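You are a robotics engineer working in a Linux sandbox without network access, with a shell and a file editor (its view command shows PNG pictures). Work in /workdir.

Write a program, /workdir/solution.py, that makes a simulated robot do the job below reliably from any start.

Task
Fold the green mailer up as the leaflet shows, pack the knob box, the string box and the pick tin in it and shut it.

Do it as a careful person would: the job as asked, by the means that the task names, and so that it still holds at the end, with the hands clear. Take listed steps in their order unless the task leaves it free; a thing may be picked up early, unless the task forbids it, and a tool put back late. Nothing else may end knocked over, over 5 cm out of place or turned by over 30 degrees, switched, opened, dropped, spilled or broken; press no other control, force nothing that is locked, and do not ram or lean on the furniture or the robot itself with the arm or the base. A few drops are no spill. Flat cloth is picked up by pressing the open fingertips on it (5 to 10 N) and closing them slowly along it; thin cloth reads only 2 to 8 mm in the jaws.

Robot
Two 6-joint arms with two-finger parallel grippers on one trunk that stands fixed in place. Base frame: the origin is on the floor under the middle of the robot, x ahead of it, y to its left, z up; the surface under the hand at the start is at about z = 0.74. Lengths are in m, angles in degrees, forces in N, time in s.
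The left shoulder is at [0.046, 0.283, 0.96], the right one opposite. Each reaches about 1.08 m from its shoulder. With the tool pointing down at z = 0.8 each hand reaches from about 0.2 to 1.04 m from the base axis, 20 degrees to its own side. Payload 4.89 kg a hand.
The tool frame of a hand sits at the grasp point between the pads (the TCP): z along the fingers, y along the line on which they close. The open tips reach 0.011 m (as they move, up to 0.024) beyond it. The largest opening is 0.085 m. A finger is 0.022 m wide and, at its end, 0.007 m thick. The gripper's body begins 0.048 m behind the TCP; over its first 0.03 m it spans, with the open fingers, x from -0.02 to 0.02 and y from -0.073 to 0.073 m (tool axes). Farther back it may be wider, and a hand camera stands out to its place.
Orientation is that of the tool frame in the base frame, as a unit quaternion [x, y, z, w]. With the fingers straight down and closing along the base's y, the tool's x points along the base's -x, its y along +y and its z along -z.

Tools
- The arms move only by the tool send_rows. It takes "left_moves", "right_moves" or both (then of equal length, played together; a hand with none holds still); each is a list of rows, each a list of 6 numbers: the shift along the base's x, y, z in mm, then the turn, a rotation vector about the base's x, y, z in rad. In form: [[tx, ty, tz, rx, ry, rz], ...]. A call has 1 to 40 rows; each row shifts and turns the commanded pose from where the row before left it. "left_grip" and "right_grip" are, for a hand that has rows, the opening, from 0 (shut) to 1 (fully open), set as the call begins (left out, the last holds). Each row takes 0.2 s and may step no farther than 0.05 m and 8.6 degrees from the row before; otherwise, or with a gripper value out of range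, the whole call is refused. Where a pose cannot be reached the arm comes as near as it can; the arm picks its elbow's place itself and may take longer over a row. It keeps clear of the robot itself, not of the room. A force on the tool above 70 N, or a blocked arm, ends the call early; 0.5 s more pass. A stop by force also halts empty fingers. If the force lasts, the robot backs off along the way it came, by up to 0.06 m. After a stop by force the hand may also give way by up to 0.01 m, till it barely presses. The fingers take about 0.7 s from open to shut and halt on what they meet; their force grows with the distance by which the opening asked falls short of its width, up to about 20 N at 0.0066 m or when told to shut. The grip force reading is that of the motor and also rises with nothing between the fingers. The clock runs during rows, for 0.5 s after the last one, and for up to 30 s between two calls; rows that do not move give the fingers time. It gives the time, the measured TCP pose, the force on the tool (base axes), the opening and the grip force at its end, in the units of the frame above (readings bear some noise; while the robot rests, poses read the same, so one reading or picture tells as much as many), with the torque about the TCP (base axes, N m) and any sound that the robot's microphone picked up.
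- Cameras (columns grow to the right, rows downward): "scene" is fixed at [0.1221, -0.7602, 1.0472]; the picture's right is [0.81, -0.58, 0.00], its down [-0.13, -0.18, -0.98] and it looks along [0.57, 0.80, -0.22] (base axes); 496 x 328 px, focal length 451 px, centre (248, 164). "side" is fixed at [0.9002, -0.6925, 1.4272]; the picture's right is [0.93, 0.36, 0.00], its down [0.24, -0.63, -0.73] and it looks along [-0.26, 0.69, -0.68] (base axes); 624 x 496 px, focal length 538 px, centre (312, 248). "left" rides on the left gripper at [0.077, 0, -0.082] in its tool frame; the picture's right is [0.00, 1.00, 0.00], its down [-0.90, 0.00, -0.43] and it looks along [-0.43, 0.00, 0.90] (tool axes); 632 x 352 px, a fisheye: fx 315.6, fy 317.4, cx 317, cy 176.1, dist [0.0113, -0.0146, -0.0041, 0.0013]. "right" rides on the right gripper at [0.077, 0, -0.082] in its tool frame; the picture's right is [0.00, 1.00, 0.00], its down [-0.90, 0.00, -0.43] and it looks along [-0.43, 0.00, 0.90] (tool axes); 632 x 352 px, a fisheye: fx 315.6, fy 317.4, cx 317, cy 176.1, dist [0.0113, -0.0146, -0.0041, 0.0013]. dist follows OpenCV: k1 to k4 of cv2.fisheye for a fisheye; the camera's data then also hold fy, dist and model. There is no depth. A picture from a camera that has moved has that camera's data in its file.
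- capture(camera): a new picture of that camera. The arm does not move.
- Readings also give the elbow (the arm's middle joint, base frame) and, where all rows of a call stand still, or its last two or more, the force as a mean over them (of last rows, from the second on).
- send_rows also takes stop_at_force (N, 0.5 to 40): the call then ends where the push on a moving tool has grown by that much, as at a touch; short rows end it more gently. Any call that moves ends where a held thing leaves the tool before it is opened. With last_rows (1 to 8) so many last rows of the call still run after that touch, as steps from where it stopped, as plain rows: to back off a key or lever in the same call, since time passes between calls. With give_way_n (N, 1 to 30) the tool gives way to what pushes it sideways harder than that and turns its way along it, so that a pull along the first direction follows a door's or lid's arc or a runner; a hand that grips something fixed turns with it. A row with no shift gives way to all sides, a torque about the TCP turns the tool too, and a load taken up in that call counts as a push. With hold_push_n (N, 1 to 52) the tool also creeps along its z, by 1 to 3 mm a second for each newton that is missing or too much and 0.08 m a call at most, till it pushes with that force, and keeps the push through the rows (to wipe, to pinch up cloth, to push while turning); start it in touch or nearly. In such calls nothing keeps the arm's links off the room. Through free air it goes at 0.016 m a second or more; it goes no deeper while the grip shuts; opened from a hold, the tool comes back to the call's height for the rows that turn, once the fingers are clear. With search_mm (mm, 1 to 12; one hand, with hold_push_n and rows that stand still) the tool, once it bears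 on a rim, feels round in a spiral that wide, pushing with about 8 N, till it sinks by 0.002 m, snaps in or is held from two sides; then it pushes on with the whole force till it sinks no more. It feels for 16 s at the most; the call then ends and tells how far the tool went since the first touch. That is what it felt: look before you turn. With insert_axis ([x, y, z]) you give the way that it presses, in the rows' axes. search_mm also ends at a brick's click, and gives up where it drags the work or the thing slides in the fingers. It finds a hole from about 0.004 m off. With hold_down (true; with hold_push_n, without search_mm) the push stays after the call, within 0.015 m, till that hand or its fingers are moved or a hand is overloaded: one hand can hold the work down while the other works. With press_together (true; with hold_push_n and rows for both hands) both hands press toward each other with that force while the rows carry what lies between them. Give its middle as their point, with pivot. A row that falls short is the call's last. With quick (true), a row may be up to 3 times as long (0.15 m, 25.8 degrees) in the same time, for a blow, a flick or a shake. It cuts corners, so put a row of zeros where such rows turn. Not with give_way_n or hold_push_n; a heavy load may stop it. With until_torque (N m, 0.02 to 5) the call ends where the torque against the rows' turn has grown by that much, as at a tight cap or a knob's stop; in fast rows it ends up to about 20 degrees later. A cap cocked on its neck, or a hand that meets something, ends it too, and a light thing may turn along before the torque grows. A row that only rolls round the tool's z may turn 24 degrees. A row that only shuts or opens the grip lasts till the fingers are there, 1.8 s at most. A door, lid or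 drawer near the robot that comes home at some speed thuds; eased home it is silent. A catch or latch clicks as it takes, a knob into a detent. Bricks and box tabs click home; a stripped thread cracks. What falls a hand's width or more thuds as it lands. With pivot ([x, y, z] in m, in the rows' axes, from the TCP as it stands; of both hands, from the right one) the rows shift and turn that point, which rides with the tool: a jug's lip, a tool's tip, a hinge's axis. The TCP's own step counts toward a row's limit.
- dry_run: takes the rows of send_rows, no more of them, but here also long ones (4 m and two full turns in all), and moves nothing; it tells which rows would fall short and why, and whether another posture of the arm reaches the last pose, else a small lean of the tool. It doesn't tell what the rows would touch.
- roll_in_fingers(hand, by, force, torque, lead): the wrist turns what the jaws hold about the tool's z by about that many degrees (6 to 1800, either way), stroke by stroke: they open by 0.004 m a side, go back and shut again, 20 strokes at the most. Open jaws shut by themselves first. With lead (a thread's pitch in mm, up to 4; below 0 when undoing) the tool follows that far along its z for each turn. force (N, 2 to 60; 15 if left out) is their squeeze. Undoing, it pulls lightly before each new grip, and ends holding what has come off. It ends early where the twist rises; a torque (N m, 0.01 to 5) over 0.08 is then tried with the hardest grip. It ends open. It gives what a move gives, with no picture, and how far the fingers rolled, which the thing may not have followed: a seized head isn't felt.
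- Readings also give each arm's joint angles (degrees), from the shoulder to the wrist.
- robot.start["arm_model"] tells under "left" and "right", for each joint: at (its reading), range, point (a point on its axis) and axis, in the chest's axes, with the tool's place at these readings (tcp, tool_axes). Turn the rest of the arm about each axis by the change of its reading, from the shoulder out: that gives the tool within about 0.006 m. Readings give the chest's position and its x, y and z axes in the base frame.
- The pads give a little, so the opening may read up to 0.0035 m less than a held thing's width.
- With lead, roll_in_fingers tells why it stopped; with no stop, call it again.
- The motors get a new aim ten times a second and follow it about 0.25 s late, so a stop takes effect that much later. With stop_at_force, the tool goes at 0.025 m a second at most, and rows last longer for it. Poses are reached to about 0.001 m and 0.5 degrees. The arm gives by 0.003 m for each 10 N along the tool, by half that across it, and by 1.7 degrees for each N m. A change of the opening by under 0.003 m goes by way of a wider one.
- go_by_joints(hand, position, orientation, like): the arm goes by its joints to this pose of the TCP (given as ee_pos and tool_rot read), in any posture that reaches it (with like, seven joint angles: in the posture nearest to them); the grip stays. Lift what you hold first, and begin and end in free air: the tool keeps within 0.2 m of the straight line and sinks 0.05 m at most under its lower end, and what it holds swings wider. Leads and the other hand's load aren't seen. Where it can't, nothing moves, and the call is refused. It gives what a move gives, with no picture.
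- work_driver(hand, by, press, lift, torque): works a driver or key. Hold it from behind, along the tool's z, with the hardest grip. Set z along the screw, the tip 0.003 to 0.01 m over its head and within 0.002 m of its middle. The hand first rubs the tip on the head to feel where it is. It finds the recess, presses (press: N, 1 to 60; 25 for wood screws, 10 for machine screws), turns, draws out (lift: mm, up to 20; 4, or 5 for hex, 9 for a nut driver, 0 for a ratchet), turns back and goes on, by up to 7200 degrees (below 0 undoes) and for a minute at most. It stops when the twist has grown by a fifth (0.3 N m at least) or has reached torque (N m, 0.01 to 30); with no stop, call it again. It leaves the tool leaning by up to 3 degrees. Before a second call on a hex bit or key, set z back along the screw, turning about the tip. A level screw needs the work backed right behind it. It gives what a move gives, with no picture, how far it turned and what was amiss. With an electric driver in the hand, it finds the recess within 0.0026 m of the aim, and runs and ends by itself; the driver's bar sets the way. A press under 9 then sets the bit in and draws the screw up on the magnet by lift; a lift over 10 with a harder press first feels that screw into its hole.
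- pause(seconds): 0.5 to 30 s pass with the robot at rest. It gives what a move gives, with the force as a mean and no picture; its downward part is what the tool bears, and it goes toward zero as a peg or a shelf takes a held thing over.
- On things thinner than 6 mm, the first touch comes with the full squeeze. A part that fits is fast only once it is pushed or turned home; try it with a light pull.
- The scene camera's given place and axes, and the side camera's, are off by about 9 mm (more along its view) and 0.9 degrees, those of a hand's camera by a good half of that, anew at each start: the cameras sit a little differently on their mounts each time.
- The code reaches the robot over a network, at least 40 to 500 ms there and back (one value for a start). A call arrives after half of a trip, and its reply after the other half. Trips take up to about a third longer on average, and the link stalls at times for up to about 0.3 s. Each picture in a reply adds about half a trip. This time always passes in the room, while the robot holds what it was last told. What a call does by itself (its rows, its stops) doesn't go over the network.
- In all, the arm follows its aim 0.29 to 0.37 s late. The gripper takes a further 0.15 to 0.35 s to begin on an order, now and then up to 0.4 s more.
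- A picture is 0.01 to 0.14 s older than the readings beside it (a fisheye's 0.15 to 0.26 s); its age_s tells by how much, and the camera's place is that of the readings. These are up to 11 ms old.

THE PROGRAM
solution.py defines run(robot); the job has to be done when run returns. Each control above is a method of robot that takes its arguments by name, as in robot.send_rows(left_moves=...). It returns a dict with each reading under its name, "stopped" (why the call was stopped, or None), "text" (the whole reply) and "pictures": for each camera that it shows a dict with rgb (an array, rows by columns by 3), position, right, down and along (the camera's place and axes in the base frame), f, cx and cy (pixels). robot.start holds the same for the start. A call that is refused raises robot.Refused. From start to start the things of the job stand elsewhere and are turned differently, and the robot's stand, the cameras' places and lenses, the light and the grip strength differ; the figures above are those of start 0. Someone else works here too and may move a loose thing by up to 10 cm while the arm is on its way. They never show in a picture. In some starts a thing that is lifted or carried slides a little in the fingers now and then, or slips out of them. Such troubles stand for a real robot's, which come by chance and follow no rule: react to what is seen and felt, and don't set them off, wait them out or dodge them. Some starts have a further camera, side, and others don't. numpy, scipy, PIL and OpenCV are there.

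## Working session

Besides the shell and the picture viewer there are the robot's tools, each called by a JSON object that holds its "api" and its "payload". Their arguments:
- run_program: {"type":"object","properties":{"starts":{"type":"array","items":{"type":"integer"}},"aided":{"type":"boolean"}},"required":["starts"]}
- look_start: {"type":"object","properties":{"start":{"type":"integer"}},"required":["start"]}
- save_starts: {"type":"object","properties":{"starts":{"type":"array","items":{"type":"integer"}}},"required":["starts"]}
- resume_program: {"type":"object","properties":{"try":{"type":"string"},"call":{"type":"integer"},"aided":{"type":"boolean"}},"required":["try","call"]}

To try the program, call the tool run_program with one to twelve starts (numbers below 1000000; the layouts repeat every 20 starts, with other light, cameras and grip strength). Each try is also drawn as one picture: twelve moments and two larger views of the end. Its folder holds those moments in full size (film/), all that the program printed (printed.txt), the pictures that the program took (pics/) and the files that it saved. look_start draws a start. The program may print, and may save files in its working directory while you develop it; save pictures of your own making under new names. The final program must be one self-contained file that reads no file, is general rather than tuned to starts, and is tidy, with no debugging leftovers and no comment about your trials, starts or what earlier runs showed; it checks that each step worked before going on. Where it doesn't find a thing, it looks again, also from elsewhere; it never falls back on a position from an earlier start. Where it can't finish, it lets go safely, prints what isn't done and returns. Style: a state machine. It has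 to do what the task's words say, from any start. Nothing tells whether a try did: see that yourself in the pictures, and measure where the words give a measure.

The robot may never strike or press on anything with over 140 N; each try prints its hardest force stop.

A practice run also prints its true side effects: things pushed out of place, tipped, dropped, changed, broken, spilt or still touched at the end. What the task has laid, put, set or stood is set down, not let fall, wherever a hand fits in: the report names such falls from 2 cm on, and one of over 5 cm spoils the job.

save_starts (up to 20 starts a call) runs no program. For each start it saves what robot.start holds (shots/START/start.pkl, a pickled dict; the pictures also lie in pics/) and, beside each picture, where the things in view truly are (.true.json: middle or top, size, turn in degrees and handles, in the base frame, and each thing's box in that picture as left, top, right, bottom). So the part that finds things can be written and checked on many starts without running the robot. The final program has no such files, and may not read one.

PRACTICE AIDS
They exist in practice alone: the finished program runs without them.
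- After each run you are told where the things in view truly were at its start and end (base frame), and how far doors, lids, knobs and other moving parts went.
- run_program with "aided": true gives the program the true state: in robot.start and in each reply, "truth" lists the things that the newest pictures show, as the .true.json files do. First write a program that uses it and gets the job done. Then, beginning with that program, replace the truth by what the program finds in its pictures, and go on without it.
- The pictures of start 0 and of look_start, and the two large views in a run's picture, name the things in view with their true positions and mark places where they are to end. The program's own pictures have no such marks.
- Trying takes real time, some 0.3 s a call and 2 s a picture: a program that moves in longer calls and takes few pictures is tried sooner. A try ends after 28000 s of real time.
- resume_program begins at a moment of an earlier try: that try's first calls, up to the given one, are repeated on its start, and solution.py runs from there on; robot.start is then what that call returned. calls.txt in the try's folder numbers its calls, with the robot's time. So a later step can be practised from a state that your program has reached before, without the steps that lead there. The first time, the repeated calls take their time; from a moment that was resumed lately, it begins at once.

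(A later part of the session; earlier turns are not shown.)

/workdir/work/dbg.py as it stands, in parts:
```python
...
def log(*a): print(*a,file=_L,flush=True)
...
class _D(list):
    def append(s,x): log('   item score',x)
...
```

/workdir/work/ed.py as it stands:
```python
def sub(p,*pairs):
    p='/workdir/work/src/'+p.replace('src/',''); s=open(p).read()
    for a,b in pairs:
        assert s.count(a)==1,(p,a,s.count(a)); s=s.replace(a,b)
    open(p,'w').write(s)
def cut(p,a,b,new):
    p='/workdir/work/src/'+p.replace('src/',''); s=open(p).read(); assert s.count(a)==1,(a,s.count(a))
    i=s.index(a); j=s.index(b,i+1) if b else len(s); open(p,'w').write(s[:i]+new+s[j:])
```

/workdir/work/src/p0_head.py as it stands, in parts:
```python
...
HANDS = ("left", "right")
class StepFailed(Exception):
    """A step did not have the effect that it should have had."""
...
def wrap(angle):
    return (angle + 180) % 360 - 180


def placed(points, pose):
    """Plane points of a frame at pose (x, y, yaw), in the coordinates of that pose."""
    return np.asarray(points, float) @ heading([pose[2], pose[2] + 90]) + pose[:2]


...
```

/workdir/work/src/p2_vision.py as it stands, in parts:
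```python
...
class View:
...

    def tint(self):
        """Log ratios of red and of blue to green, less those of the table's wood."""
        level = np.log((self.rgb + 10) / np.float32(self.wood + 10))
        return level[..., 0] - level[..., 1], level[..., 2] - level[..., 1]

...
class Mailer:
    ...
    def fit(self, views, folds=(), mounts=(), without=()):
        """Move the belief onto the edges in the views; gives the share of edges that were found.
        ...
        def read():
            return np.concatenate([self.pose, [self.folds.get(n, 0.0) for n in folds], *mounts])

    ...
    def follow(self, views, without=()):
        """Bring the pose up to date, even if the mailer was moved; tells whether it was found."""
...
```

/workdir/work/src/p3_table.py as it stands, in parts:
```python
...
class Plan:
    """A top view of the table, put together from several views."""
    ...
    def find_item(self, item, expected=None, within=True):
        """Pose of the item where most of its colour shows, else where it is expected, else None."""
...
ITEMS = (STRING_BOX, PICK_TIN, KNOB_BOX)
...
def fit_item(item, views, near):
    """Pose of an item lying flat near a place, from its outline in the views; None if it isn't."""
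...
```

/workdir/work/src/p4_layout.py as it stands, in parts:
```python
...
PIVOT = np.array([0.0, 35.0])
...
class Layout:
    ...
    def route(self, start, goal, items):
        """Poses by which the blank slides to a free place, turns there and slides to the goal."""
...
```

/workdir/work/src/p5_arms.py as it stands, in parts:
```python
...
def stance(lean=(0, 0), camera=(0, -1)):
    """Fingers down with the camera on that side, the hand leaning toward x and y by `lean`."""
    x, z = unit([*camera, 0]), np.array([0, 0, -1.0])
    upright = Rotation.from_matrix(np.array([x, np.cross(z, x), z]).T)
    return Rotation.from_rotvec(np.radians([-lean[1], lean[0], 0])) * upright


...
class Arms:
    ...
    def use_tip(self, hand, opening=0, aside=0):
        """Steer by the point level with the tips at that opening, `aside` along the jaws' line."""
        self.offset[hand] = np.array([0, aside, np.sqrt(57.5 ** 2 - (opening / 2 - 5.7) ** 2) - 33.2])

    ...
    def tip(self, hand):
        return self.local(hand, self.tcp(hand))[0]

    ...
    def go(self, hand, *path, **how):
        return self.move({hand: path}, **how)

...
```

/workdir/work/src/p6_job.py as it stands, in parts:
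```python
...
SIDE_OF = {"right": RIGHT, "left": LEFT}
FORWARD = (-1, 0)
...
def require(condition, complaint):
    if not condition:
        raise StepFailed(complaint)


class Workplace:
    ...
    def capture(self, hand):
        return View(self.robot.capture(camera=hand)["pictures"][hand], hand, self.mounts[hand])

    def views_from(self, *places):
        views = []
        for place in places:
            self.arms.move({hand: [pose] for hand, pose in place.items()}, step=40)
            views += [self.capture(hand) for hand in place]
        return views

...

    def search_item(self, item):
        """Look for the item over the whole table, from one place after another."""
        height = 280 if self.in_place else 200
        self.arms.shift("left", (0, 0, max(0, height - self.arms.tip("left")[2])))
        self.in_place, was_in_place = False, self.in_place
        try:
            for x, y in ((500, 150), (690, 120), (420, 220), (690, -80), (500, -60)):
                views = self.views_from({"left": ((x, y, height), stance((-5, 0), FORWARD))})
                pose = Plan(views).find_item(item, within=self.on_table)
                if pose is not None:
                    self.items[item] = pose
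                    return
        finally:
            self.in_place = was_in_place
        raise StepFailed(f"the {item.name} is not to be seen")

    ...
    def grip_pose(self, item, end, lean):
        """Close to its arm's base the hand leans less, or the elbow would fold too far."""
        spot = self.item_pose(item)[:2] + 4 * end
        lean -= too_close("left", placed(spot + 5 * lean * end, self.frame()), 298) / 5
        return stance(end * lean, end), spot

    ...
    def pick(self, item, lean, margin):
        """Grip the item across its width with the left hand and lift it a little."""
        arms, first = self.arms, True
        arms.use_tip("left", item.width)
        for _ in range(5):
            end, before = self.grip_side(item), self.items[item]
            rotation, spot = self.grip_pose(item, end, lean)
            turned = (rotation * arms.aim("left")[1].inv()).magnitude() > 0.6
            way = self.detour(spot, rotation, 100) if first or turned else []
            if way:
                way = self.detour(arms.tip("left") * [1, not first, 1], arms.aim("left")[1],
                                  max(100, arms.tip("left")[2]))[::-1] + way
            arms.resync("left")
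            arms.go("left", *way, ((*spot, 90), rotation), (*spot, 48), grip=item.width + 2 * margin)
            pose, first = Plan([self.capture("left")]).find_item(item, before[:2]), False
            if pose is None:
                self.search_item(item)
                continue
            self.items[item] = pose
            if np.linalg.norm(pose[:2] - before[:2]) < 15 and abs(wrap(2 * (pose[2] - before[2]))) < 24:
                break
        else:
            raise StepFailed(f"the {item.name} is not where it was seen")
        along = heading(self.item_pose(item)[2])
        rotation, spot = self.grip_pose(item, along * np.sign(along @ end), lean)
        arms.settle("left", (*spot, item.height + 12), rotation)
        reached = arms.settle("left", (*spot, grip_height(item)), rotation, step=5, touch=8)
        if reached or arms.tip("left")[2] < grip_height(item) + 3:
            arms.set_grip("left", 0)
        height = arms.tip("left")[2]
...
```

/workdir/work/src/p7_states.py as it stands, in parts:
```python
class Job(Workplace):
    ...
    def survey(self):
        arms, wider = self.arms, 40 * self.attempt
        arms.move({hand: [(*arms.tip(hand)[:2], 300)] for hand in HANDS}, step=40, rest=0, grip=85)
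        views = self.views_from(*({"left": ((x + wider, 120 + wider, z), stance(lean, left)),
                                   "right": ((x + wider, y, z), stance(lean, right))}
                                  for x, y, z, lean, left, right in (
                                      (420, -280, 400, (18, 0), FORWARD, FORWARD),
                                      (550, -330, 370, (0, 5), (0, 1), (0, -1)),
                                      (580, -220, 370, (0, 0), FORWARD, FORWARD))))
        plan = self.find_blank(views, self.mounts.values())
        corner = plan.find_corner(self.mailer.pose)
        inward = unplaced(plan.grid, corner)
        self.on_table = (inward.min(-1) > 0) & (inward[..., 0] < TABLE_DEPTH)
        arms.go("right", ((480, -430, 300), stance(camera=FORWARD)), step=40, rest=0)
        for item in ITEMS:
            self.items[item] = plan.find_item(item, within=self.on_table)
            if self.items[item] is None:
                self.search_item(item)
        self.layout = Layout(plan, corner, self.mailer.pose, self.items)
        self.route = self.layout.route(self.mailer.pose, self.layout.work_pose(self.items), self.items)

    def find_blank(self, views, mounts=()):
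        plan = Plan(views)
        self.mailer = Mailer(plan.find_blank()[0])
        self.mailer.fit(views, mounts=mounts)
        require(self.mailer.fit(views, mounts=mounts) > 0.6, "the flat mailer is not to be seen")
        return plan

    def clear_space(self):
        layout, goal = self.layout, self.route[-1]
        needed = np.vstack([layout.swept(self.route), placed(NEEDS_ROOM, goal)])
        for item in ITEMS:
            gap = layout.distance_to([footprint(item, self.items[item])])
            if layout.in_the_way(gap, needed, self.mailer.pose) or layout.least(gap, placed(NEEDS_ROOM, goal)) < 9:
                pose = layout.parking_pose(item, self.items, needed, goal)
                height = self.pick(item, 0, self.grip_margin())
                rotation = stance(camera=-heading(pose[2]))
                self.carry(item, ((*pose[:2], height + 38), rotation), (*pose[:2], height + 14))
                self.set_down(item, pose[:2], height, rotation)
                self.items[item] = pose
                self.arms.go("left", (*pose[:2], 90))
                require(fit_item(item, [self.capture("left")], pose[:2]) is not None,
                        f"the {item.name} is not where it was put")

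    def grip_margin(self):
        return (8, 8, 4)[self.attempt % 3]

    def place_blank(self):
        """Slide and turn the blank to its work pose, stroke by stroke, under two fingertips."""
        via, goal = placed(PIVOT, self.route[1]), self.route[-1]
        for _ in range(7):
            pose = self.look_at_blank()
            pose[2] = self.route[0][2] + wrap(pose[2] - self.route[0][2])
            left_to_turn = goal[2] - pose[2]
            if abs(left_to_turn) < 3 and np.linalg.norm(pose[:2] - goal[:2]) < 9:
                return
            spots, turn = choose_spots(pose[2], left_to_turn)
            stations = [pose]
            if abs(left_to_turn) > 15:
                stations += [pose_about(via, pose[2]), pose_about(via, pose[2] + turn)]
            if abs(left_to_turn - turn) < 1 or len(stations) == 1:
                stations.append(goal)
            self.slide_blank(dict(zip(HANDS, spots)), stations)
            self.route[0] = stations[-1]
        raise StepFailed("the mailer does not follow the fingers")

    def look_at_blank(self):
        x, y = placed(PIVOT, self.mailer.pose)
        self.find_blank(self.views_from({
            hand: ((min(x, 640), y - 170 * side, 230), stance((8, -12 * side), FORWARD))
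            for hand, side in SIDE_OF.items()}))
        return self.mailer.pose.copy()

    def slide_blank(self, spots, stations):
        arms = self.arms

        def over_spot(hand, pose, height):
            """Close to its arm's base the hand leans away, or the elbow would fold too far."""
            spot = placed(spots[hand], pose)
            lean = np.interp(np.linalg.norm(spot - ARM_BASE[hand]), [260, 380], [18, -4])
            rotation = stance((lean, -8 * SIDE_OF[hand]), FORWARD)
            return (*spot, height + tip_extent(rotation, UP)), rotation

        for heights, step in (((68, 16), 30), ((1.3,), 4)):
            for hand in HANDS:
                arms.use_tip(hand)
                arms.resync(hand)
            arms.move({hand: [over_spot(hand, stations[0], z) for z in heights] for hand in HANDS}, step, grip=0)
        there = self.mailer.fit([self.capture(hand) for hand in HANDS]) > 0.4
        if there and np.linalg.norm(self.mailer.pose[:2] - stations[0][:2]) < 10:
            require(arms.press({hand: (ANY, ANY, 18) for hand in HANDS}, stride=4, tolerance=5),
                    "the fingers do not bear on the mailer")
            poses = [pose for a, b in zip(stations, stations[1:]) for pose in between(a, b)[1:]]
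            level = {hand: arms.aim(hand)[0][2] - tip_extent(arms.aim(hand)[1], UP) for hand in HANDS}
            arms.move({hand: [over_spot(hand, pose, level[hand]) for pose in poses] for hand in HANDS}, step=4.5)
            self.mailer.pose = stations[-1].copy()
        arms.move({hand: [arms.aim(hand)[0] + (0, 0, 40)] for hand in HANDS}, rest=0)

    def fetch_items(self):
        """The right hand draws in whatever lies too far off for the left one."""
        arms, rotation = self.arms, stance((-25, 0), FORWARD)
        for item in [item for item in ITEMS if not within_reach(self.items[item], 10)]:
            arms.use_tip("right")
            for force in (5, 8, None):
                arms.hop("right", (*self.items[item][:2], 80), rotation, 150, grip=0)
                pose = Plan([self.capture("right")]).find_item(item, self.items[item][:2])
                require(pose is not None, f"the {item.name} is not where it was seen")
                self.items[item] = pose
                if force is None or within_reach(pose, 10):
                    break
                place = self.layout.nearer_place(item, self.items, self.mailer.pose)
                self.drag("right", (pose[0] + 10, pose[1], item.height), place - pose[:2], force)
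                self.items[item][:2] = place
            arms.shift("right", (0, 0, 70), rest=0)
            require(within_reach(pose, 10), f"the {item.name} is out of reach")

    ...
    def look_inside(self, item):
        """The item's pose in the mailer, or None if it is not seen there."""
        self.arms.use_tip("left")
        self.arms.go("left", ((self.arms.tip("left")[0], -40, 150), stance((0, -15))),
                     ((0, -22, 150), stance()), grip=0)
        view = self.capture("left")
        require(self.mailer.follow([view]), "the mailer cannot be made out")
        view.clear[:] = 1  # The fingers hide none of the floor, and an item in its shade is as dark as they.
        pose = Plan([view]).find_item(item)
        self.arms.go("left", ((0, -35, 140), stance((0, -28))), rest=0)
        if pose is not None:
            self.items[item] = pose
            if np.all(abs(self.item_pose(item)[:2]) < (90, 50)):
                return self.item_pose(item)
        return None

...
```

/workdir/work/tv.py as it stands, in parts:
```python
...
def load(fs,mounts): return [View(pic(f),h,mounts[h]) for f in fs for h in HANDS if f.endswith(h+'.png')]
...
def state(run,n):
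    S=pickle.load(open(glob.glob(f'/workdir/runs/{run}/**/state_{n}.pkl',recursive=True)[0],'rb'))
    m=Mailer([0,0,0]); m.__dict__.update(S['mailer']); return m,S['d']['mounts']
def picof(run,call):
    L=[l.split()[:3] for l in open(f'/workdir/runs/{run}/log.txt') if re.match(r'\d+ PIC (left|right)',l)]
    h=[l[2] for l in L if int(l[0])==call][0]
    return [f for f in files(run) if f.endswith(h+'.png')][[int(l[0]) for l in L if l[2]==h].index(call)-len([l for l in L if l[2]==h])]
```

```bash
cd /workdir/work; cat > e1.py <<'E'
from ed import *
sub('p6_job.py',
('''    def views_from(self, *places):''','''    def close_view(self, hand):
        """The fingers hide nothing of an item just below them, which in their shade is as dark as they."""
        view = self.capture(hand)
        view.clear[:] = 1
        return view

    def views_from(self, *places):'''),
('''    def search_item(self, item):''','''    def look_down_on(self, hand, item, steeper):
        """Find the item under the hand, from the steeper pose too where glare hides it; tells if it is seen."""
        pose = Plan([self.close_view(hand)]).find_item(item, self.items[item][:2])
        if pose is None:
            self.arms.go(hand, steeper)
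            pose = Plan([self.capture(hand)]).find_item(item, self.items[item][:2], self.on_table)
        if pose is not None:
            self.items[item] = pose
        return pose is not None

    def search_item(self, item):'''),
('''        arms, first = self.arms, True
        arms.use_tip("left", item.width)''','''        arms, first, confirmed = self.arms, True, False
        arms.use_tip("left", item.width)'''),
('''            pose, first = Plan([self.capture("left")]).find_item(item, before[:2]), False
            if pose is None:
                self.search_item(item)
                continue
            self.items[item] = pose
            if np.linalg.norm(pose[:2] - before[:2]) < 15 and abs(wrap(2 * (pose[2] - before[2]))) < 24:
                break
''','''            steeper = (*spot, 150), self.grip_pose(item, end, lean / 4)[0]
            first = not (self.look_down_on("left", item, steeper) or confirmed)
            if first:
                self.search_item(item)
            change = self.items[item] - before
            confirmed = np.linalg.norm(change[:2]) < 15 and abs(wrap(2 * change[2])) < 24
            if confirmed and not first:
                break
'''))
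sub('p7_states.py',
('''                pose = Plan([self.capture("right")]).find_item(item, self.items[item][:2])
                require(pose is not None, f"the {item.name} is not where it was seen")
                self.items[item] = pose
''','''                steeper = (*self.items[item][:2] - (30, 0), 150), stance((-12, 0), FORWARD)
                require(self.look_down_on("right", item, steeper), f"the {item.name} is not where it was seen")
                pose = self.items[item].copy()
'''),
('''        self.arms.go("left", ((self.arms.tip("left")[0], -40, 150), stance((0, -15))),
                     ((0, -22, 150), stance()), grip=0)
        view = self.capture("left")
        require(self.mailer.follow([view]), "the mailer cannot be made out")
        view.clear[:] = 1  # The fingers hide none of the floor, and an item in its shade is as dark as they.
        pose = Plan([view]).find_item(item)
''','''        self.arms.go("left", ((self.arms.tip("left")[0], -40, 150), stance((0, -15))), rest=0, grip=0)
        for x in (0, -45):
            self.arms.go("left", ((x, -22, 150), stance()))
            view = self.capture("left")
            require(self.mailer.follow([view]), "the mailer cannot be made out")
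            pose = Plan([view.unmasked()]).find_item(item)
            if pose is not None:
                break
'''),
('''                require(fit_item(item, [self.capture("left")], pose[:2]) is not None,
                        f"the {item.name} is not where it was put")''','''                require(self.look_down_on("left", item, (*pose[:2], 170)), f"the {item.name} is not where it was put")'''))
sub('p6_job.py',('''    def close_view(self, hand):
        """The fingers hide nothing of an item just below them, which in their shade is as dark as they."""
        view = self.capture(hand)
        view.clear[:] = 1
        return view

''',''),('Plan([self.close_view(hand)])','Plan([self.capture(hand).unmasked()])'))
sub('p2_vision.py',('''    def tint(self):''','''    def unmasked(self):
        """For an item just below the fingers: they hide none of it, and in their shade it is as dark as they."""
        self.clear[:] = 1
        return self

    def tint(self):'''))
E
cat ed.py; python e1.py && python mk.py; cat src/p4_layout.py; sed -n 110,190p src/p2_vision.py
```

```text
def sub(p,*pairs):
    p='/workdir/work/src/'+p.replace('src/',''); s=open(p).read()
    for a,b in pairs:
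        assert s.count(a)==1,(p,a,s.count(a)); s=s.replace(a,b)
    open(p,'w').write(s)
def cut(p,a,b,new):
    p='/workdir/work/src/'+p.replace('src/',''); s=open(p).read(); assert s.count(a)==1,(a,s.count(a))
    i=s.index(a); j=s.index(b,i+1) if b else len(s); open(p,'w').write(s[:i]+new+s[j:])


# ---------------------------------------------------------------- planning the work place

PIVOT = np.array([0.0, 35.0])
NEEDS_TABLE = np.array([(x, y) for s in (1, -1)
                        for x, y in ((250 * s, -45), (250 * s, 10), (230 * s, 50), (145 * s, -115),
                                     (45 * s, -145), (145 * s, 190), (85 * s, 295))])
NEEDS_ROOM = np.vstack([lattice(-365, 365, -65, 25), lattice(-300, 300, -60, 60),
                        lattice(-245, 245, -135, 135), lattice(-160, 160, -150, 290),
                        lattice(-90, 90, 290, 345)])
BEST_WORK_POSE = np.array([495.0, -150.0, -86.0])
ARM_BASE = {"left": np.array([60.0, 420.0]), "right": np.array([60.0, -420.0])}
ARM_REACH = 945

# Places for two fingertips. On these small panels the table hardly resists a turn.
SPOT_PAIRS = (((-196, 0), (196, 0)), ((-117, -79), (112, 165)), ((117, -79), (-112, 165)))


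def choose_spots(yaw, turn, limit=54):
    """Spots for the left and right hand, and how much of the turn they allow with uncrossed arms."""
    options = []
    for pair in SPOT_PAIRS:
        for left, right in (pair, pair[::-1]):
            dx, dy = np.subtract(left, right)
            slant = wrap(np.degrees(np.arctan2(dy, dx)) + yaw - 90)
            if abs(slant) < limit:
                part = np.clip(slant + turn, -limit, limit) - slant
                options.append((abs(turn - part) + 0.01 * abs(slant + part / 2), (left, right), part))
    return min(options)[1:]


def pose_about(pivot, yaw):
    return np.array([*(pivot - placed(PIVOT, (0, 0, yaw))), yaw])


def between(start, end):
    """Poses of the blank on its way from one pose to another."""
    a, b = placed(PIVOT, start), placed(PIVOT, end)
    count = 2 + int(max(np.linalg.norm(b - a) / 15, abs(end[2] - start[2]) / 5))
    return [pose_about(a + (b - a) * t, start[2] + (end[2] - start[2]) * t)
            for t in np.linspace(0, 1, count)]


def within_reach(place, slack=0):
    return np.linalg.norm(place[:2] - ARM_BASE["left"]) < ARM_REACH + slack


def too_close(hand, place, least):
    """By how much the place is nearer than that to the arm's base."""
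    return max(0, least - np.linalg.norm(place - ARM_BASE[hand]))


class Layout:
    """The table's edges and the things on it that have to stay where they are."""

    def __init__(self, plan, corner, blank, items):
        self.plan, self.corner = Plan([]), corner
        ours = self.distance_to([placed(lattice(-230, 230, -115, 270, 4)[
            SHAPE.panel_at(lattice(-230, 230, -115, 270, 4)) != 255], blank)]) < 16
        ours |= self.distance_to([footprint(item, pose) for item, pose in items.items()]) < 22
        taken = ~plan.bare_wood() & ~ours & (self.inset(plan.grid) > 16)
        labels, _ = ndimage.label(taken)
        taken &= np.bincount(labels.ravel())[labels] > 8
        self.room = self.distance_to([plan.grid[taken]])
        self.headroom = self.distance_to([plan.grid[ndimage.binary_opening(taken, disc(21))]])

    def distance_to(self, point_sets):
        marks = np.ones(self.plan.grid.shape[:2], np.uint8)
        for points in point_sets:
            cells = np.rint((points - Plan.CORNER) / Plan.CELL).astype(int)
            cells = cells[np.all((cells >= 0) & (cells < Plan.SIZE), 1)]
            marks[cells[:, 1], cells[:, 0]] = 0
        return np.float32(Plan.CELL) * np.minimum(cv2.distanceTransform(marks, cv2.DIST_L2, 5), 250)

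    def inset(self, points):
        return unplaced(points, self.corner).min(-1)

    def least(self, distances, points):
        return 1000 - self.plan.at(1000 - distances, points).max()

    def in_the_way(self, gap, points, blank):
        """Whether the points come close to a thing, and closer than the blank already lies."""
        return self.least(gap, points) < min(9, self.least(gap, placed(SHAPE.points, blank)) - 1)

    def work_pose(self, items):
        """A pose for the blank with its lid away from the robot and room for both hands."""
        gaps = [self.distance_to([footprint(item, pose)]) for item, pose in items.items()]
        poses = np.array([(*shift, turn) for shift in lattice(-90, 180, -180, 200, 10)
                          for turn in range(-40, 41, 4)]) + BEST_WORK_POSE
        costs = np.linalg.norm((poses - BEST_WORK_POSE) * [1, 0.4, 7], axis=1)
        best = (np.inf, None)
        for cost, pose in zip(np.sort(costs), poses[np.argsort(costs)]):
            if cost >= best[0]:
                break
            if self.inset(placed(NEEDS_TABLE, pose)).min() < 10:
                continue
            zone = placed(NEEDS_ROOM, pose)
            if self.least(self.room, zone) > 15:
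                cost += (45 * sum(self.least(gap, zone) < 12 for gap in gaps)
                         + 4 * too_close("left", placed((-500, -50), pose), 325)
                         + 4 * too_close("right", placed((200, -170), pose), 270))
                best = min(best, (cost, tuple(pose)))
        if best[1] is None:
            raise StepFailed("no room to fold the mailer was found")
        return np.array(best[1])

    def route(self, start, goal, items):
        """Poses by which the blank slides to a free place, turns there and slides to the goal."""
        gaps = [self.distance_to([footprint(item, pose)]) for item, pose in items.items()]
        turn = wrap(goal[2] - start[2])
        ends, results = [placed(PIVOT, start), placed(PIVOT, goal)], []
        for via in np.vstack([ends, ends[1] + lattice(-90, 90, -120, 60, 20)]):
            for by in (turn, turn - 360 * np.sign(turn))[:1 + int(abs(turn) > 140)]:
                stations = [pose_about(place, goal[2] - left)
                            for place, left in ((ends[0], by), (via, by), (via, 0), (ends[1], 0))]
                swept = self.swept(stations)
                cost = (sum(np.linalg.norm(via - end) for end in ends) + 2 * abs(by)
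                        + 40 * max(0, -10 - self.inset(swept).min())
                        + 200 * max(0, 20 - self.least(self.room, swept))
                        + 400 * sum(self.in_the_way(gap, swept, start) for gap in gaps))
                results.append((cost, stations))
        return min(results, key=lambda result: result[0])[1]

    @staticmethod
    def swept(stations):
        return np.vstack([placed(SHAPE.points[SHAPE.cut], pose)
                          for a, b in zip(stations, stations[1:]) for pose in between(a, b)])

    def nearer_place(self, item, items, work_pose):
        """A place within the left arm's reach to which the item can be drawn over free wood."""
        pose = items[item]
        taken = [footprint(other, items[other]) for other in items if other != item]
        room = np.minimum(self.room, self.distance_to(taken + [placed(SHAPE.points, work_pose)]))

        def cost(place):
            way = np.vstack([footprint(item, (*p, pose[2])) for p in np.linspace(pose[:2], place, 6)[1:]])
            return np.linalg.norm(place - pose[:2]) - 10 * min(40, self.least(room, way))

        return min(ARM_BASE["left"] + (ARM_REACH - 5) * heading(np.arange(-60, 30, 0.5)), key=cost)

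    def parking_pose(self, item, items, keep_free, work_pose):
        """The nearest pose for the item to the left of the work that has room for the fingers."""
        others = [footprint(other, pose) for other, pose in items.items() if other != item]
        room = np.minimum(self.room, self.distance_to(others))
        unused = self.distance_to([keep_free])
        places = placed(lattice(-520, -200, -220, 360, 12), work_pose)
        costs = [np.linalg.norm(place - items[item][:2]) + 3 * too_close("left", place, 400) for place in places]
        for place in places[np.argsort(costs)]:
            pose = np.array([*place, work_pose[2] + 90])
            area = footprint(item, pose)
            if (place[0] > 400 and self.inset(area).min() > 40 and self.least(room, area) > 28
                    and self.least(unused, area) > 20 and self.least(self.headroom, area) > 50):
                return pose
        raise StepFailed(f"no free place for the {item.name} was found")
        def misses(values, matches):
            write(values)
            frames = self.frames()
            return np.concatenate([np.sum((v.project(on_panels(frames, o, p)) - seen) * n, 1)
                                   for v, o, p, seen, n in matches])

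        prior = values = read()
        spread = np.array([15, 15, 8] + [3] * len(folds) + [2, 2, 2, 0.3, 0.3, 0.3] * len(mounts))
        for span in (12, 7, 4, 2.5, 2.5):
            frames, matches, expected = self.frames(), [], 0
            for view in views:
                owner, local, pixels, normals = view.mailer_edges(frames, without)
                if len(owner):
                    shift, ok = view.green_ends(pixels, normals, span)
                    seen = pixels + normals * shift[:, None]
                    matches.append((view, owner[ok], local[ok], seen[ok], normals[ok]))
                    expected += len(owner)
            if sum(len(m[1]) for m in matches) < 25:
                write(prior)
                return 0.0
            miss = misses(values, matches)
            slopes = np.array([(misses(values + d, matches) - miss) / 0.02
                               for d in 0.02 * np.eye(len(values))]).T
            step = np.zeros(len(values))
            for scale in np.geomspace(span, max(span / 8, 0.5), 6):
                weighted = slopes.T / (1 + ((miss + slopes @ step) / scale) ** 2)
                step = -np.linalg.solve(weighted @ slopes + np.diag(spread ** -2.0),
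                                        weighted @ miss + (values - prior) / spread ** 2)
            values = values + step
            miss = misses(values, matches)
        return np.sum(abs(miss) < 1.5) / expected

    def measure(self, views, name, low, high):
        """Find a crease's angle by trying all in a range; tells whether its panels were seen."""
        before, borne, results = self.folds.get(name, 0.0), SHAPE.borne_by([name]), []
        for angle in np.arange(low, high + 1, 1.0 if len(borne) > 3 else 2.0):
            self.folds[name] = angle
            frames, overall, own = self.frames(), 0.0, 0.0
            for view in views:
                owner, _, pixels, normals = view.mailer_edges(frames)
                if len(pixels):
                    shift, ok = view.green_ends(pixels, normals, 3)
                    merit = ok * np.exp(-(shift / 3) ** 2) - 0.3
                    overall += merit.sum()
                    own += merit[np.isin(owner, borne)].sum()
            results.append((overall, own, angle))
        _, score, angle = max(results)
        self.folds[name] = angle if score > 2 else before
        return score > 2

    def search(self, view, without=()):
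        """Look for the mailer, folded as it is believed to be, all round its believed place."""
        frames = self.frames()
        owner, local, aside, _ = SHAPE.edges(frames, view.eye())
        keep = np.flatnonzero(~np.isin(owner, without))
        keep = keep[::1 + len(keep) // 90]
        probes = on_panels(frames, owner, local)[keep] + aside[keep] * np.array([-6, 6])[:, None, None]
        shifts, results = lattice(-120, 120, -120, 120), []
        for turn in range(-36, 37, 4):
            pose = self.pose + [0, 0, turn]
            moved = np.repeat(probes[None], len(shifts), 0)
            moved[..., :2] = placed(unplaced(probes[..., :2], self.pose), pose) + shifts[:, None, None]
            green = sample(view.green, view.project(moved))
            score = np.sum(green[:, 0] * (1.3 - green[:, 1]), 1)
            results.append((score.max(), *(pose + [*shifts[score.argmax()], 0])))
        self.pose = np.array(max(results)[1:])

    def follow(self, views, without=()):
        """Bring the pose up to date, even if the mailer was moved; tells whether it was found."""
        score = self.fit(views, without=without)
        if score > 0.5 or (without and self.fit(views) > 0.5):
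            return True
        nearby = self.pose
        self.search(views[-1], without)
        found = self.fit(views, without=without)
        if found < score:
            self.pose = nearby
        return max(found, score) > 0.5

    def point(self, name, x, y):
        """Where a point of the flat blank on that panel now is, in mailer coordinates."""
```

```bash
cd /workdir/work; cat > t4.py <<'E'
import glob,re,numpy as np,pickle
from tv import *
for d in sorted(glob.glob('/workdir/runs/04[01348]_*')):
    run=d.split('/')[-1]; last={}; st=''; out=[]; fr=None
    for l in open(d+'/log.txt'):
        if l.startswith('=='):
            st=l.strip(); n=l.split()[1]
            try: S=pickle.load(open(glob.glob(f'{d}/**/state_{n}.pkl',recursive=True)[0],'rb'))
            except Exception: continue
            fr=S['mailer']['pose'] if S['d']['in_place'] or 'measure' in l else np.zeros(3)
        for m in re.finditer(r'(knob box|string box|pick tin)\[([^\]]*)\]',l):
            p=placed(np.array(m[2].split(),float)[:2],fr)
            if m[1] in last and np.linalg.norm(p-last[m[1]])>20 and abs(np.array(m[2].split(),float)[:2]).max()>90: out.append(f"{m[1]} {np.linalg.norm(p-last[m[1]]):.0f} @{st[3:32]}")
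            last[m[1]]=p
    out=[o for o in out if 'make room for the' not in o]
    if out: print(run,out[:3])
E
python t4.py | cut -c1-200
```

```text
040_start103 ['string box 251 @334 652s pack the string box ', 'pick tin 364 @363 706s pack the pick tin 0', 'knob box 221 @388 757s pack the knob box 0']
040_start109 ['string box 384 @336 741s pack the string box ', 'pick tin 83 @381 847s pack the pick tin 1', 'pick tin 286 @381 847s pack the pick tin 1']
040_start112 ['string box 241 @342 680s pack the string box ', 'pick tin 344 @370 733s pack the pick tin 0', 'knob box 364 @395 784s pack the knob box 0']
043_start102 ['knob box 115 @62 122s bring the parts withi']
043_start108 ['knob box 260 @469 867s pack the knob box 1']
043_start112 ['knob box 83 @442 856s pack the knob box 0']
043_start113 ['string box 92 @347 715s pack the string box ']
044_start201 ['string box 358 @413 804s pack the string box ', 'pick tin 336 @442 869s pack the pick tin 0', 'knob box 148 @468 927s pack the knob box 0']
044_start203 ['string box 164 @399 810s pack the string box ', 'pick tin 358 @428 872s pack the pick tin 0', 'knob box 238 @454 932s pack the knob box 0']
044_start209 ['string box 373 @368 750s pack the string box ', 'pick tin 300 @398 820s pack the pick tin 0', 'knob box 173 @424 876s pack the knob box 0']
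044_start211 ['string box 142 @364 725s pack the string box ', 'pick tin 336 @393 785s pack the pick tin 0', 'knob box 155 @419 840s pack the knob box 0']
044_start216 ['string box 224 @345 700s pack the string box ', 'pick tin 158 @374 762s pack the pick tin 0', 'knob box 245 @401 815s pack the knob box 0']
044_start217 ['string box 157 @388 789s pack the string box ', 'pick tin 238 @433 885s pack the pick tin 1', 'pick tin 71 @433 885s pack the pick tin 1']
048_start202 ['knob box 114 @69 124s bring the parts withi']
048_start205 ['string box 137 @326 747s pack the string box ', 'pick tin 367 @356 810s pack the pick tin 0', 'knob box 138 @382 867s pack the knob box 0']
048_start500 ['string box 227 @329 695s pack the string box ', 'pick tin 308 @358 753s pack the pick tin 0', 'knob box 140 @384 807s pack the knob box 0']
048_start504 ['string box 304 @348 854s pack the string box ', 'pick tin 319 @378 928s pack the pick tin 0', 'knob box 173 @405 995s pack the knob box 0']
048_start506 ['string box 179 @350 810s pack the string box ', 'pick tin 303 @379 872s pack the pick tin 0', 'knob box 195 @406 936s pack the knob box 0']
048_start507 ['string box 166 @336 763s pack the string box ', 'pick tin 201 @365 824s pack the pick tin 0', 'knob box 351 @391 877s pack the knob box 0']
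048_start508 ['string box 159 @329 715s pack the string box ', 'pick tin 158 @358 779s pack the pick tin 0', 'knob box 288 @384 830s pack the knob box 0']
048_start510 ['string box 264 @305 681s pack the string box ', 'pick tin 322 @334 745s pack the pick tin 0', 'knob box 163 @376 836s pack the knob box 1']
048_start512 ['knob box 30 @11 16s turn the mailer to the', 'string box 155 @348 721s pack the string box ', 'pick tin 240 @377 781s pack the pick tin 0']
048_start513 ['string box 229 @328 822s pack the string box ', 'pick tin 362 @357 894s pack the pick tin 0', 'knob box 63 @383 958s pack the knob box 0']
048_start515 ['string box 224 @326 688s pack the string box ', 'pick tin 370 @355 746s pack the pick tin 0', 'knob box 140 @381 804s pack the knob box 0']
048_start518 ['string box 223 @341 696s pack the string box ', 'pick tin 310 @370 750s pack the pick tin 0', 'knob box 169 @396 802s pack the knob box 0']
```

```bash
cd /workdir/work; cat > e1.py <<'E'
from ed import *
sub('p7_states.py',
('''        arms.go("right", ((480, -430, 300), stance(camera=FORWARD)), step=40, rest=0)
        for item in ITEMS:''','''        self.park_right_hand()
        for item in ITEMS:'''),
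('''    def find_blank(self, views, mounts=()):''','''    def park_right_hand(self):
        self.arms.go("right", ((480, -430, 300), stance(camera=FORWARD)), step=40, rest=0)

    def find_blank(self, views, mounts=()):'''),
('''                height = self.pick(item, 0, self.grip_margin())''','''                self.park_right_hand()
                height = self.pick(item, 0, self.grip_margin())'''),
('''        x, y = placed(PIVOT, self.mailer.pose)
        self.find_blank(self.views_from({
            hand: ((min(x, 640), y - 170 * side, 230), stance((8, -12 * side), FORWARD))
            for hand, side in SIDE_OF.items()}))
        return self.mailer.pose.copy()
''','''        """The blank's pose. An item that has been moved into its way is taken out of it."""
        x, y = placed(PIVOT, self.mailer.pose)
        above = {hand: ((min(x, 640), y - 170 * side, 230), stance((8, -12 * side), FORWARD))
                 for hand, side in SIDE_OF.items()}
        plan, moved = self.find_blank(self.views_from(above)), False
        for item, before in self.items.items():
            pose = plan.find_item(item, within=np.linalg.norm(plan.grid - before[:2], axis=-1) < 120)
            if pose is not None and np.linalg.norm(pose[:2] - before[:2]) > 15:
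                self.items[item], moved = pose, True
        if moved or self.attempt:
            self.clear_space()
            self.find_blank(self.views_from(above))
        return self.mailer.pose.copy()
'''))
E
python e1.py && python mk.py; grep -n "def in_the_way" -A3 src/p4_layout.py
```

```text
82:    def in_the_way(self, gap, points, blank):
83-        """Whether the points come close to a thing, and closer than the blank already lies."""
84-        return self.least(gap, points) < min(9, self.least(gap, placed(SHAPE.points, blank)) - 1)
85-
```

```bash
cd /workdir/work; cat > t4.py <<'E'
from tv import *
from multiprocessing import Pool
jobs=[]
for d in sorted(glob.glob('/workdir/runs/04[1348]_*')):
    run=d.split('/')[-1]; L=open(d+'/log.txt').read().split('\n'); on=False
    for i,l in enumerate(L):
        if l.startswith('=='): on='turn the mailer' in l; n=l.split()[1]
        if on and 'PIC left' in l and 'views_from' in L[i-1]: jobs.append((run,n,int(l.split()[0])))
def f(j):
    run,n,c=j; M,mo=state(run,n); S=pickle.load(open(glob.glob(f'/workdir/runs/{run}/**/state_{n}.pkl',recursive=True)[0],'rb'))
    plan=Plan(load([picof(run,c),picof(run,c+1)],mo)); r=[]; t=time.time()
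    for it in ITEMS:
        b=S['items'][it.name]; p=plan.find_item(it,within=np.linalg.norm(plan.grid-b[:2],axis=-1)<120)
        r.append(-1 if p is None else round(np.linalg.norm((p-b)[:2])))
    return r,time.time()-t
cv2.setNumThreads(1)
with Pool(8) as p: R=p.map(f,jobs)
print(len(R),np.mean([r[1] for r in R]),np.mean([np.array(r[0])<0 for r in R],0)*100)
for j,r in zip(jobs,R):
    if max(r[0])>8: print(j,r[0])
E
python t4.py | cut -c1-200
```

```text
0 nan nan
numpy/_core/fromnumeric.py:3860: RuntimeWarning: Mean of empty slice.
  return _methods._mean(a, axis=axis, dtype=dtype,
numpy/_core/_methods.py:144: RuntimeWarning: invalid value encountered in scalar divide
  ret = ret.dtype.type(ret / rcount)
```

```bash
cd /workdir/work; grep -A8 "turn the mailer" /workdir/runs/048_start512/log.txt | cut -c1-170 | head -12
```

```text
== 11 16s turn the mailer to the robot 0
12 place_blank1173/look_at_blank/views_from L[640.8   5.4 229.4] F[ 0.6 -0.9  0.2] w85.2 R[ 640.3 -337.7  230.2] F[ 0.8  0.2 -0.2] w85.3
13 PIC right
14 PIC left
15 place_blank1184/slide_blank L[726.7 -20.8  15.9] F[0.1 0.  0.1] w0.0 R[ 569.3 -311.8   17.7] F[ 0.4 -0.2 -0.4] w0.1
16 place_blank1184/slide_blank L[730.7 -18.1   5.5] F[ 0.1 -0.1  0.1] w0.0 R[ 570.8 -313.3    3.7] F[-0.5  0.1  2.4] w0.1
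17 PIC left knob box[833. -10. 751. 168.   0.]
18 PIC right
19 place_blank1184/slide_blank/press L[731.1 -18.2   3.3] F[-2.4 -0.2  4.5] w0.0 R[ 570.8 -313.2    3.3] F[ 1.2 -1.4 10.4] w0.1
```

```bash
cd /workdir/work; cat > e1.py <<'E'
from ed import *
cut('p7_states.py','''    def look_at_blank(self):''','''    def slide_blank''','''    def look_at_blank(self):
        x, y = placed(PIVOT, self.mailer.pose)
        self.check_items(self.find_blank(self.views_from({
            hand: ((min(x, 640), y - 170 * side, 230), stance((8, -12 * side), FORWARD))
            for hand, side in SIDE_OF.items()})))
        return self.mailer.pose.copy()

    def check_items(self, plan):
        """Stop if an item in view has been moved, for it may now lie in the blank's way."""
        for item, before in self.items.items():
            pose = plan.find_item(item, within=np.linalg.norm(plan.grid - before[:2], axis=-1) < 120)
            if pose is not None and np.linalg.norm(pose[:2] - before[:2]) > 20:
                self.items[item] = pose
                raise StepFailed(f"the {item.name} has been moved")

''')
sub('p7_states.py',
('''        there = self.mailer.fit([self.capture(hand) for hand in HANDS]) > 0.4
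        if there and''','''        views = [self.capture(hand) for hand in HANDS]
        self.check_items(Plan(views))
        if self.mailer.fit(views) > 0.4 and'''),
('''        via, goal = placed(PIVOT, self.route[1]), self.route[-1]
''','''        via, goal = placed(PIVOT, self.route[1]), self.route[-1]
        if self.attempt:
            self.clear_space()
'''))
E
python e1.py && python mk.py; sed -i "s/if on and 'PIC left' in l and 'views_from' in L\[i-1\]/if on and 'PIC' in l and 'PIC' in L[i+1]/" t4.py; python t4.py | cut -c1-200
```

```text
329 1.0313146150583192 [37.1 34.7 36.8]
('041_start100', '11', 17) [2, 10, -1]
('041_start100', '11', 30) [9, -1, -1]
('041_start100', '11', 43) [-1, 18, 3]
('041_start102', '11', 30) [-1, 13, -1]
('041_start103', '34', 52) [-1, 10, 20]
('041_start106', '22', 28) [-1, -1, 9]
('041_start107', '11', 17) [-1, 47, -1]
('041_start107', '11', 30) [3, -1, 73]
('041_start109', '22', 28) [13, 11, -1]
('041_start109', '22', 63) [18, 49, -1]
('041_start110', '11', 28) [10, -1, -1]
('041_start111', '22', 28) [-1, 10, -1]
('041_start112', '22', 28) [-1, 1, 60]
('041_start114', '11', 17) [17, -1, 5]
('043_start100', '11', 17) [2, 10, -1]
('043_start100', '11', 30) [10, -1, -1]
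('043_start100', '11', 43) [-1, 20, 3]
('043_start100', '11', 54) [-1, 18, 4]
('043_start102', '11', 17) [-1, 9, -1]
('043_start102', '11', 30) [-1, 13, -1]
('043_start105', '33', 47) [5, 10, 2]
('043_start105', '33', 51) [-1, 47, -1]
('043_start105', '33', 58) [5, 9, 2]
('043_start107', '33', 39) [-1, 41, -1]
('043_start107', '33', 53) [-1, 27, -1]
('043_start108', '22', 40) [3, -1, 52]
('043_start112', '33', 62) [5, 5, 10]
('043_start112', '33', 66) [-1, -1, 43]
('043_start112', '33', 73) [5, 5, 11]
('043_start112', '33', 77) [-1, -1, 33]
('043_start112', '33', 84) [5, 5, 10]
('043_start113', '22', 53) [-1, 30, 19]
('043_start114', '11', 17) [17, -1, 5]
('043_start117', '57', 74) [-1, -1, 40]
('043_start119', '22', 28) [-1, 42, -1]
('043_start119', '22', 53) [-1, 38, -1]
('044_start203', '35', 54) [-1, 9, -1]
('044_start204', '11', 13) [1, 13, 1]
('044_start204', '11', 42) [-1, -1, 21]
('044_start211', '22', 24) [3, 4, 9]
('044_start211', '22', 28) [-1, 11, -1]
('044_start211', '22', 36) [3, 5, 9]
('044_start211', '22', 40) [4, 32, -1]
('044_start216', '33', 39) [-1, -1, 38]
('044_start217', '57', 74) [20, -1, 44]
('048_start202', '16', 22) [-1, 37, -1]
('048_start205', '34', 36) [4, 12, 1]
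('048_start205', '34', 59) [4, 9, 2]
('048_start500', '11', 30) [61, -1, -1]
('048_start500', '11', 44) [52, -1, 4]
('048_start500', '11', 55) [-1, 58, 4]
('048_start506', '33', 76) [-1, 11, -1]
('048_start507', '22', 28) [-1, 40, -1]
('048_start507', '22', 41) [-1, 9, 60]
('048_start507', '22', 52) [-1, -1, 64]
('048_start508', '22', 36) [2, 9, 2]
('048_start508', '22', 40) [3, -1, 51]
('048_start508', '22', 47) [2, 9, 1]
('048_start508', '22', 51) [-1, -1, 44]
('048_start512', '11', 26) [1, 3, 30]
('048_start512', '11', 39) [1, 4, 31]
('048_start512', '11', 43) [-1, 18, -1]
('048_start512', '11', 51) [2, 3, 32]
('048_start512', '11', 55) [-1, 18, -1]
('048_start512', '11', 62) [1, 3, 32]
('048_start513', '22', 40) [-1, 60, -1]
('048_start515', '23', 43) [-1, 26, 7]
```

```bash
cd /workdir/work; cat > e1.py <<'E'
from ed import *
sub('p7_states.py',
('''        views = [self.capture(hand) for hand in HANDS]
        self.check_items(Plan(views))
        if self.mailer.fit(views) > 0.4 and''','''        there = self.mailer.fit([self.capture(hand) for hand in HANDS]) > 0.4
        if there and'''))
E
python e1.py && python mk.py --fails 4; cp -r src bak/src_049
```

```text
(no output)
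```

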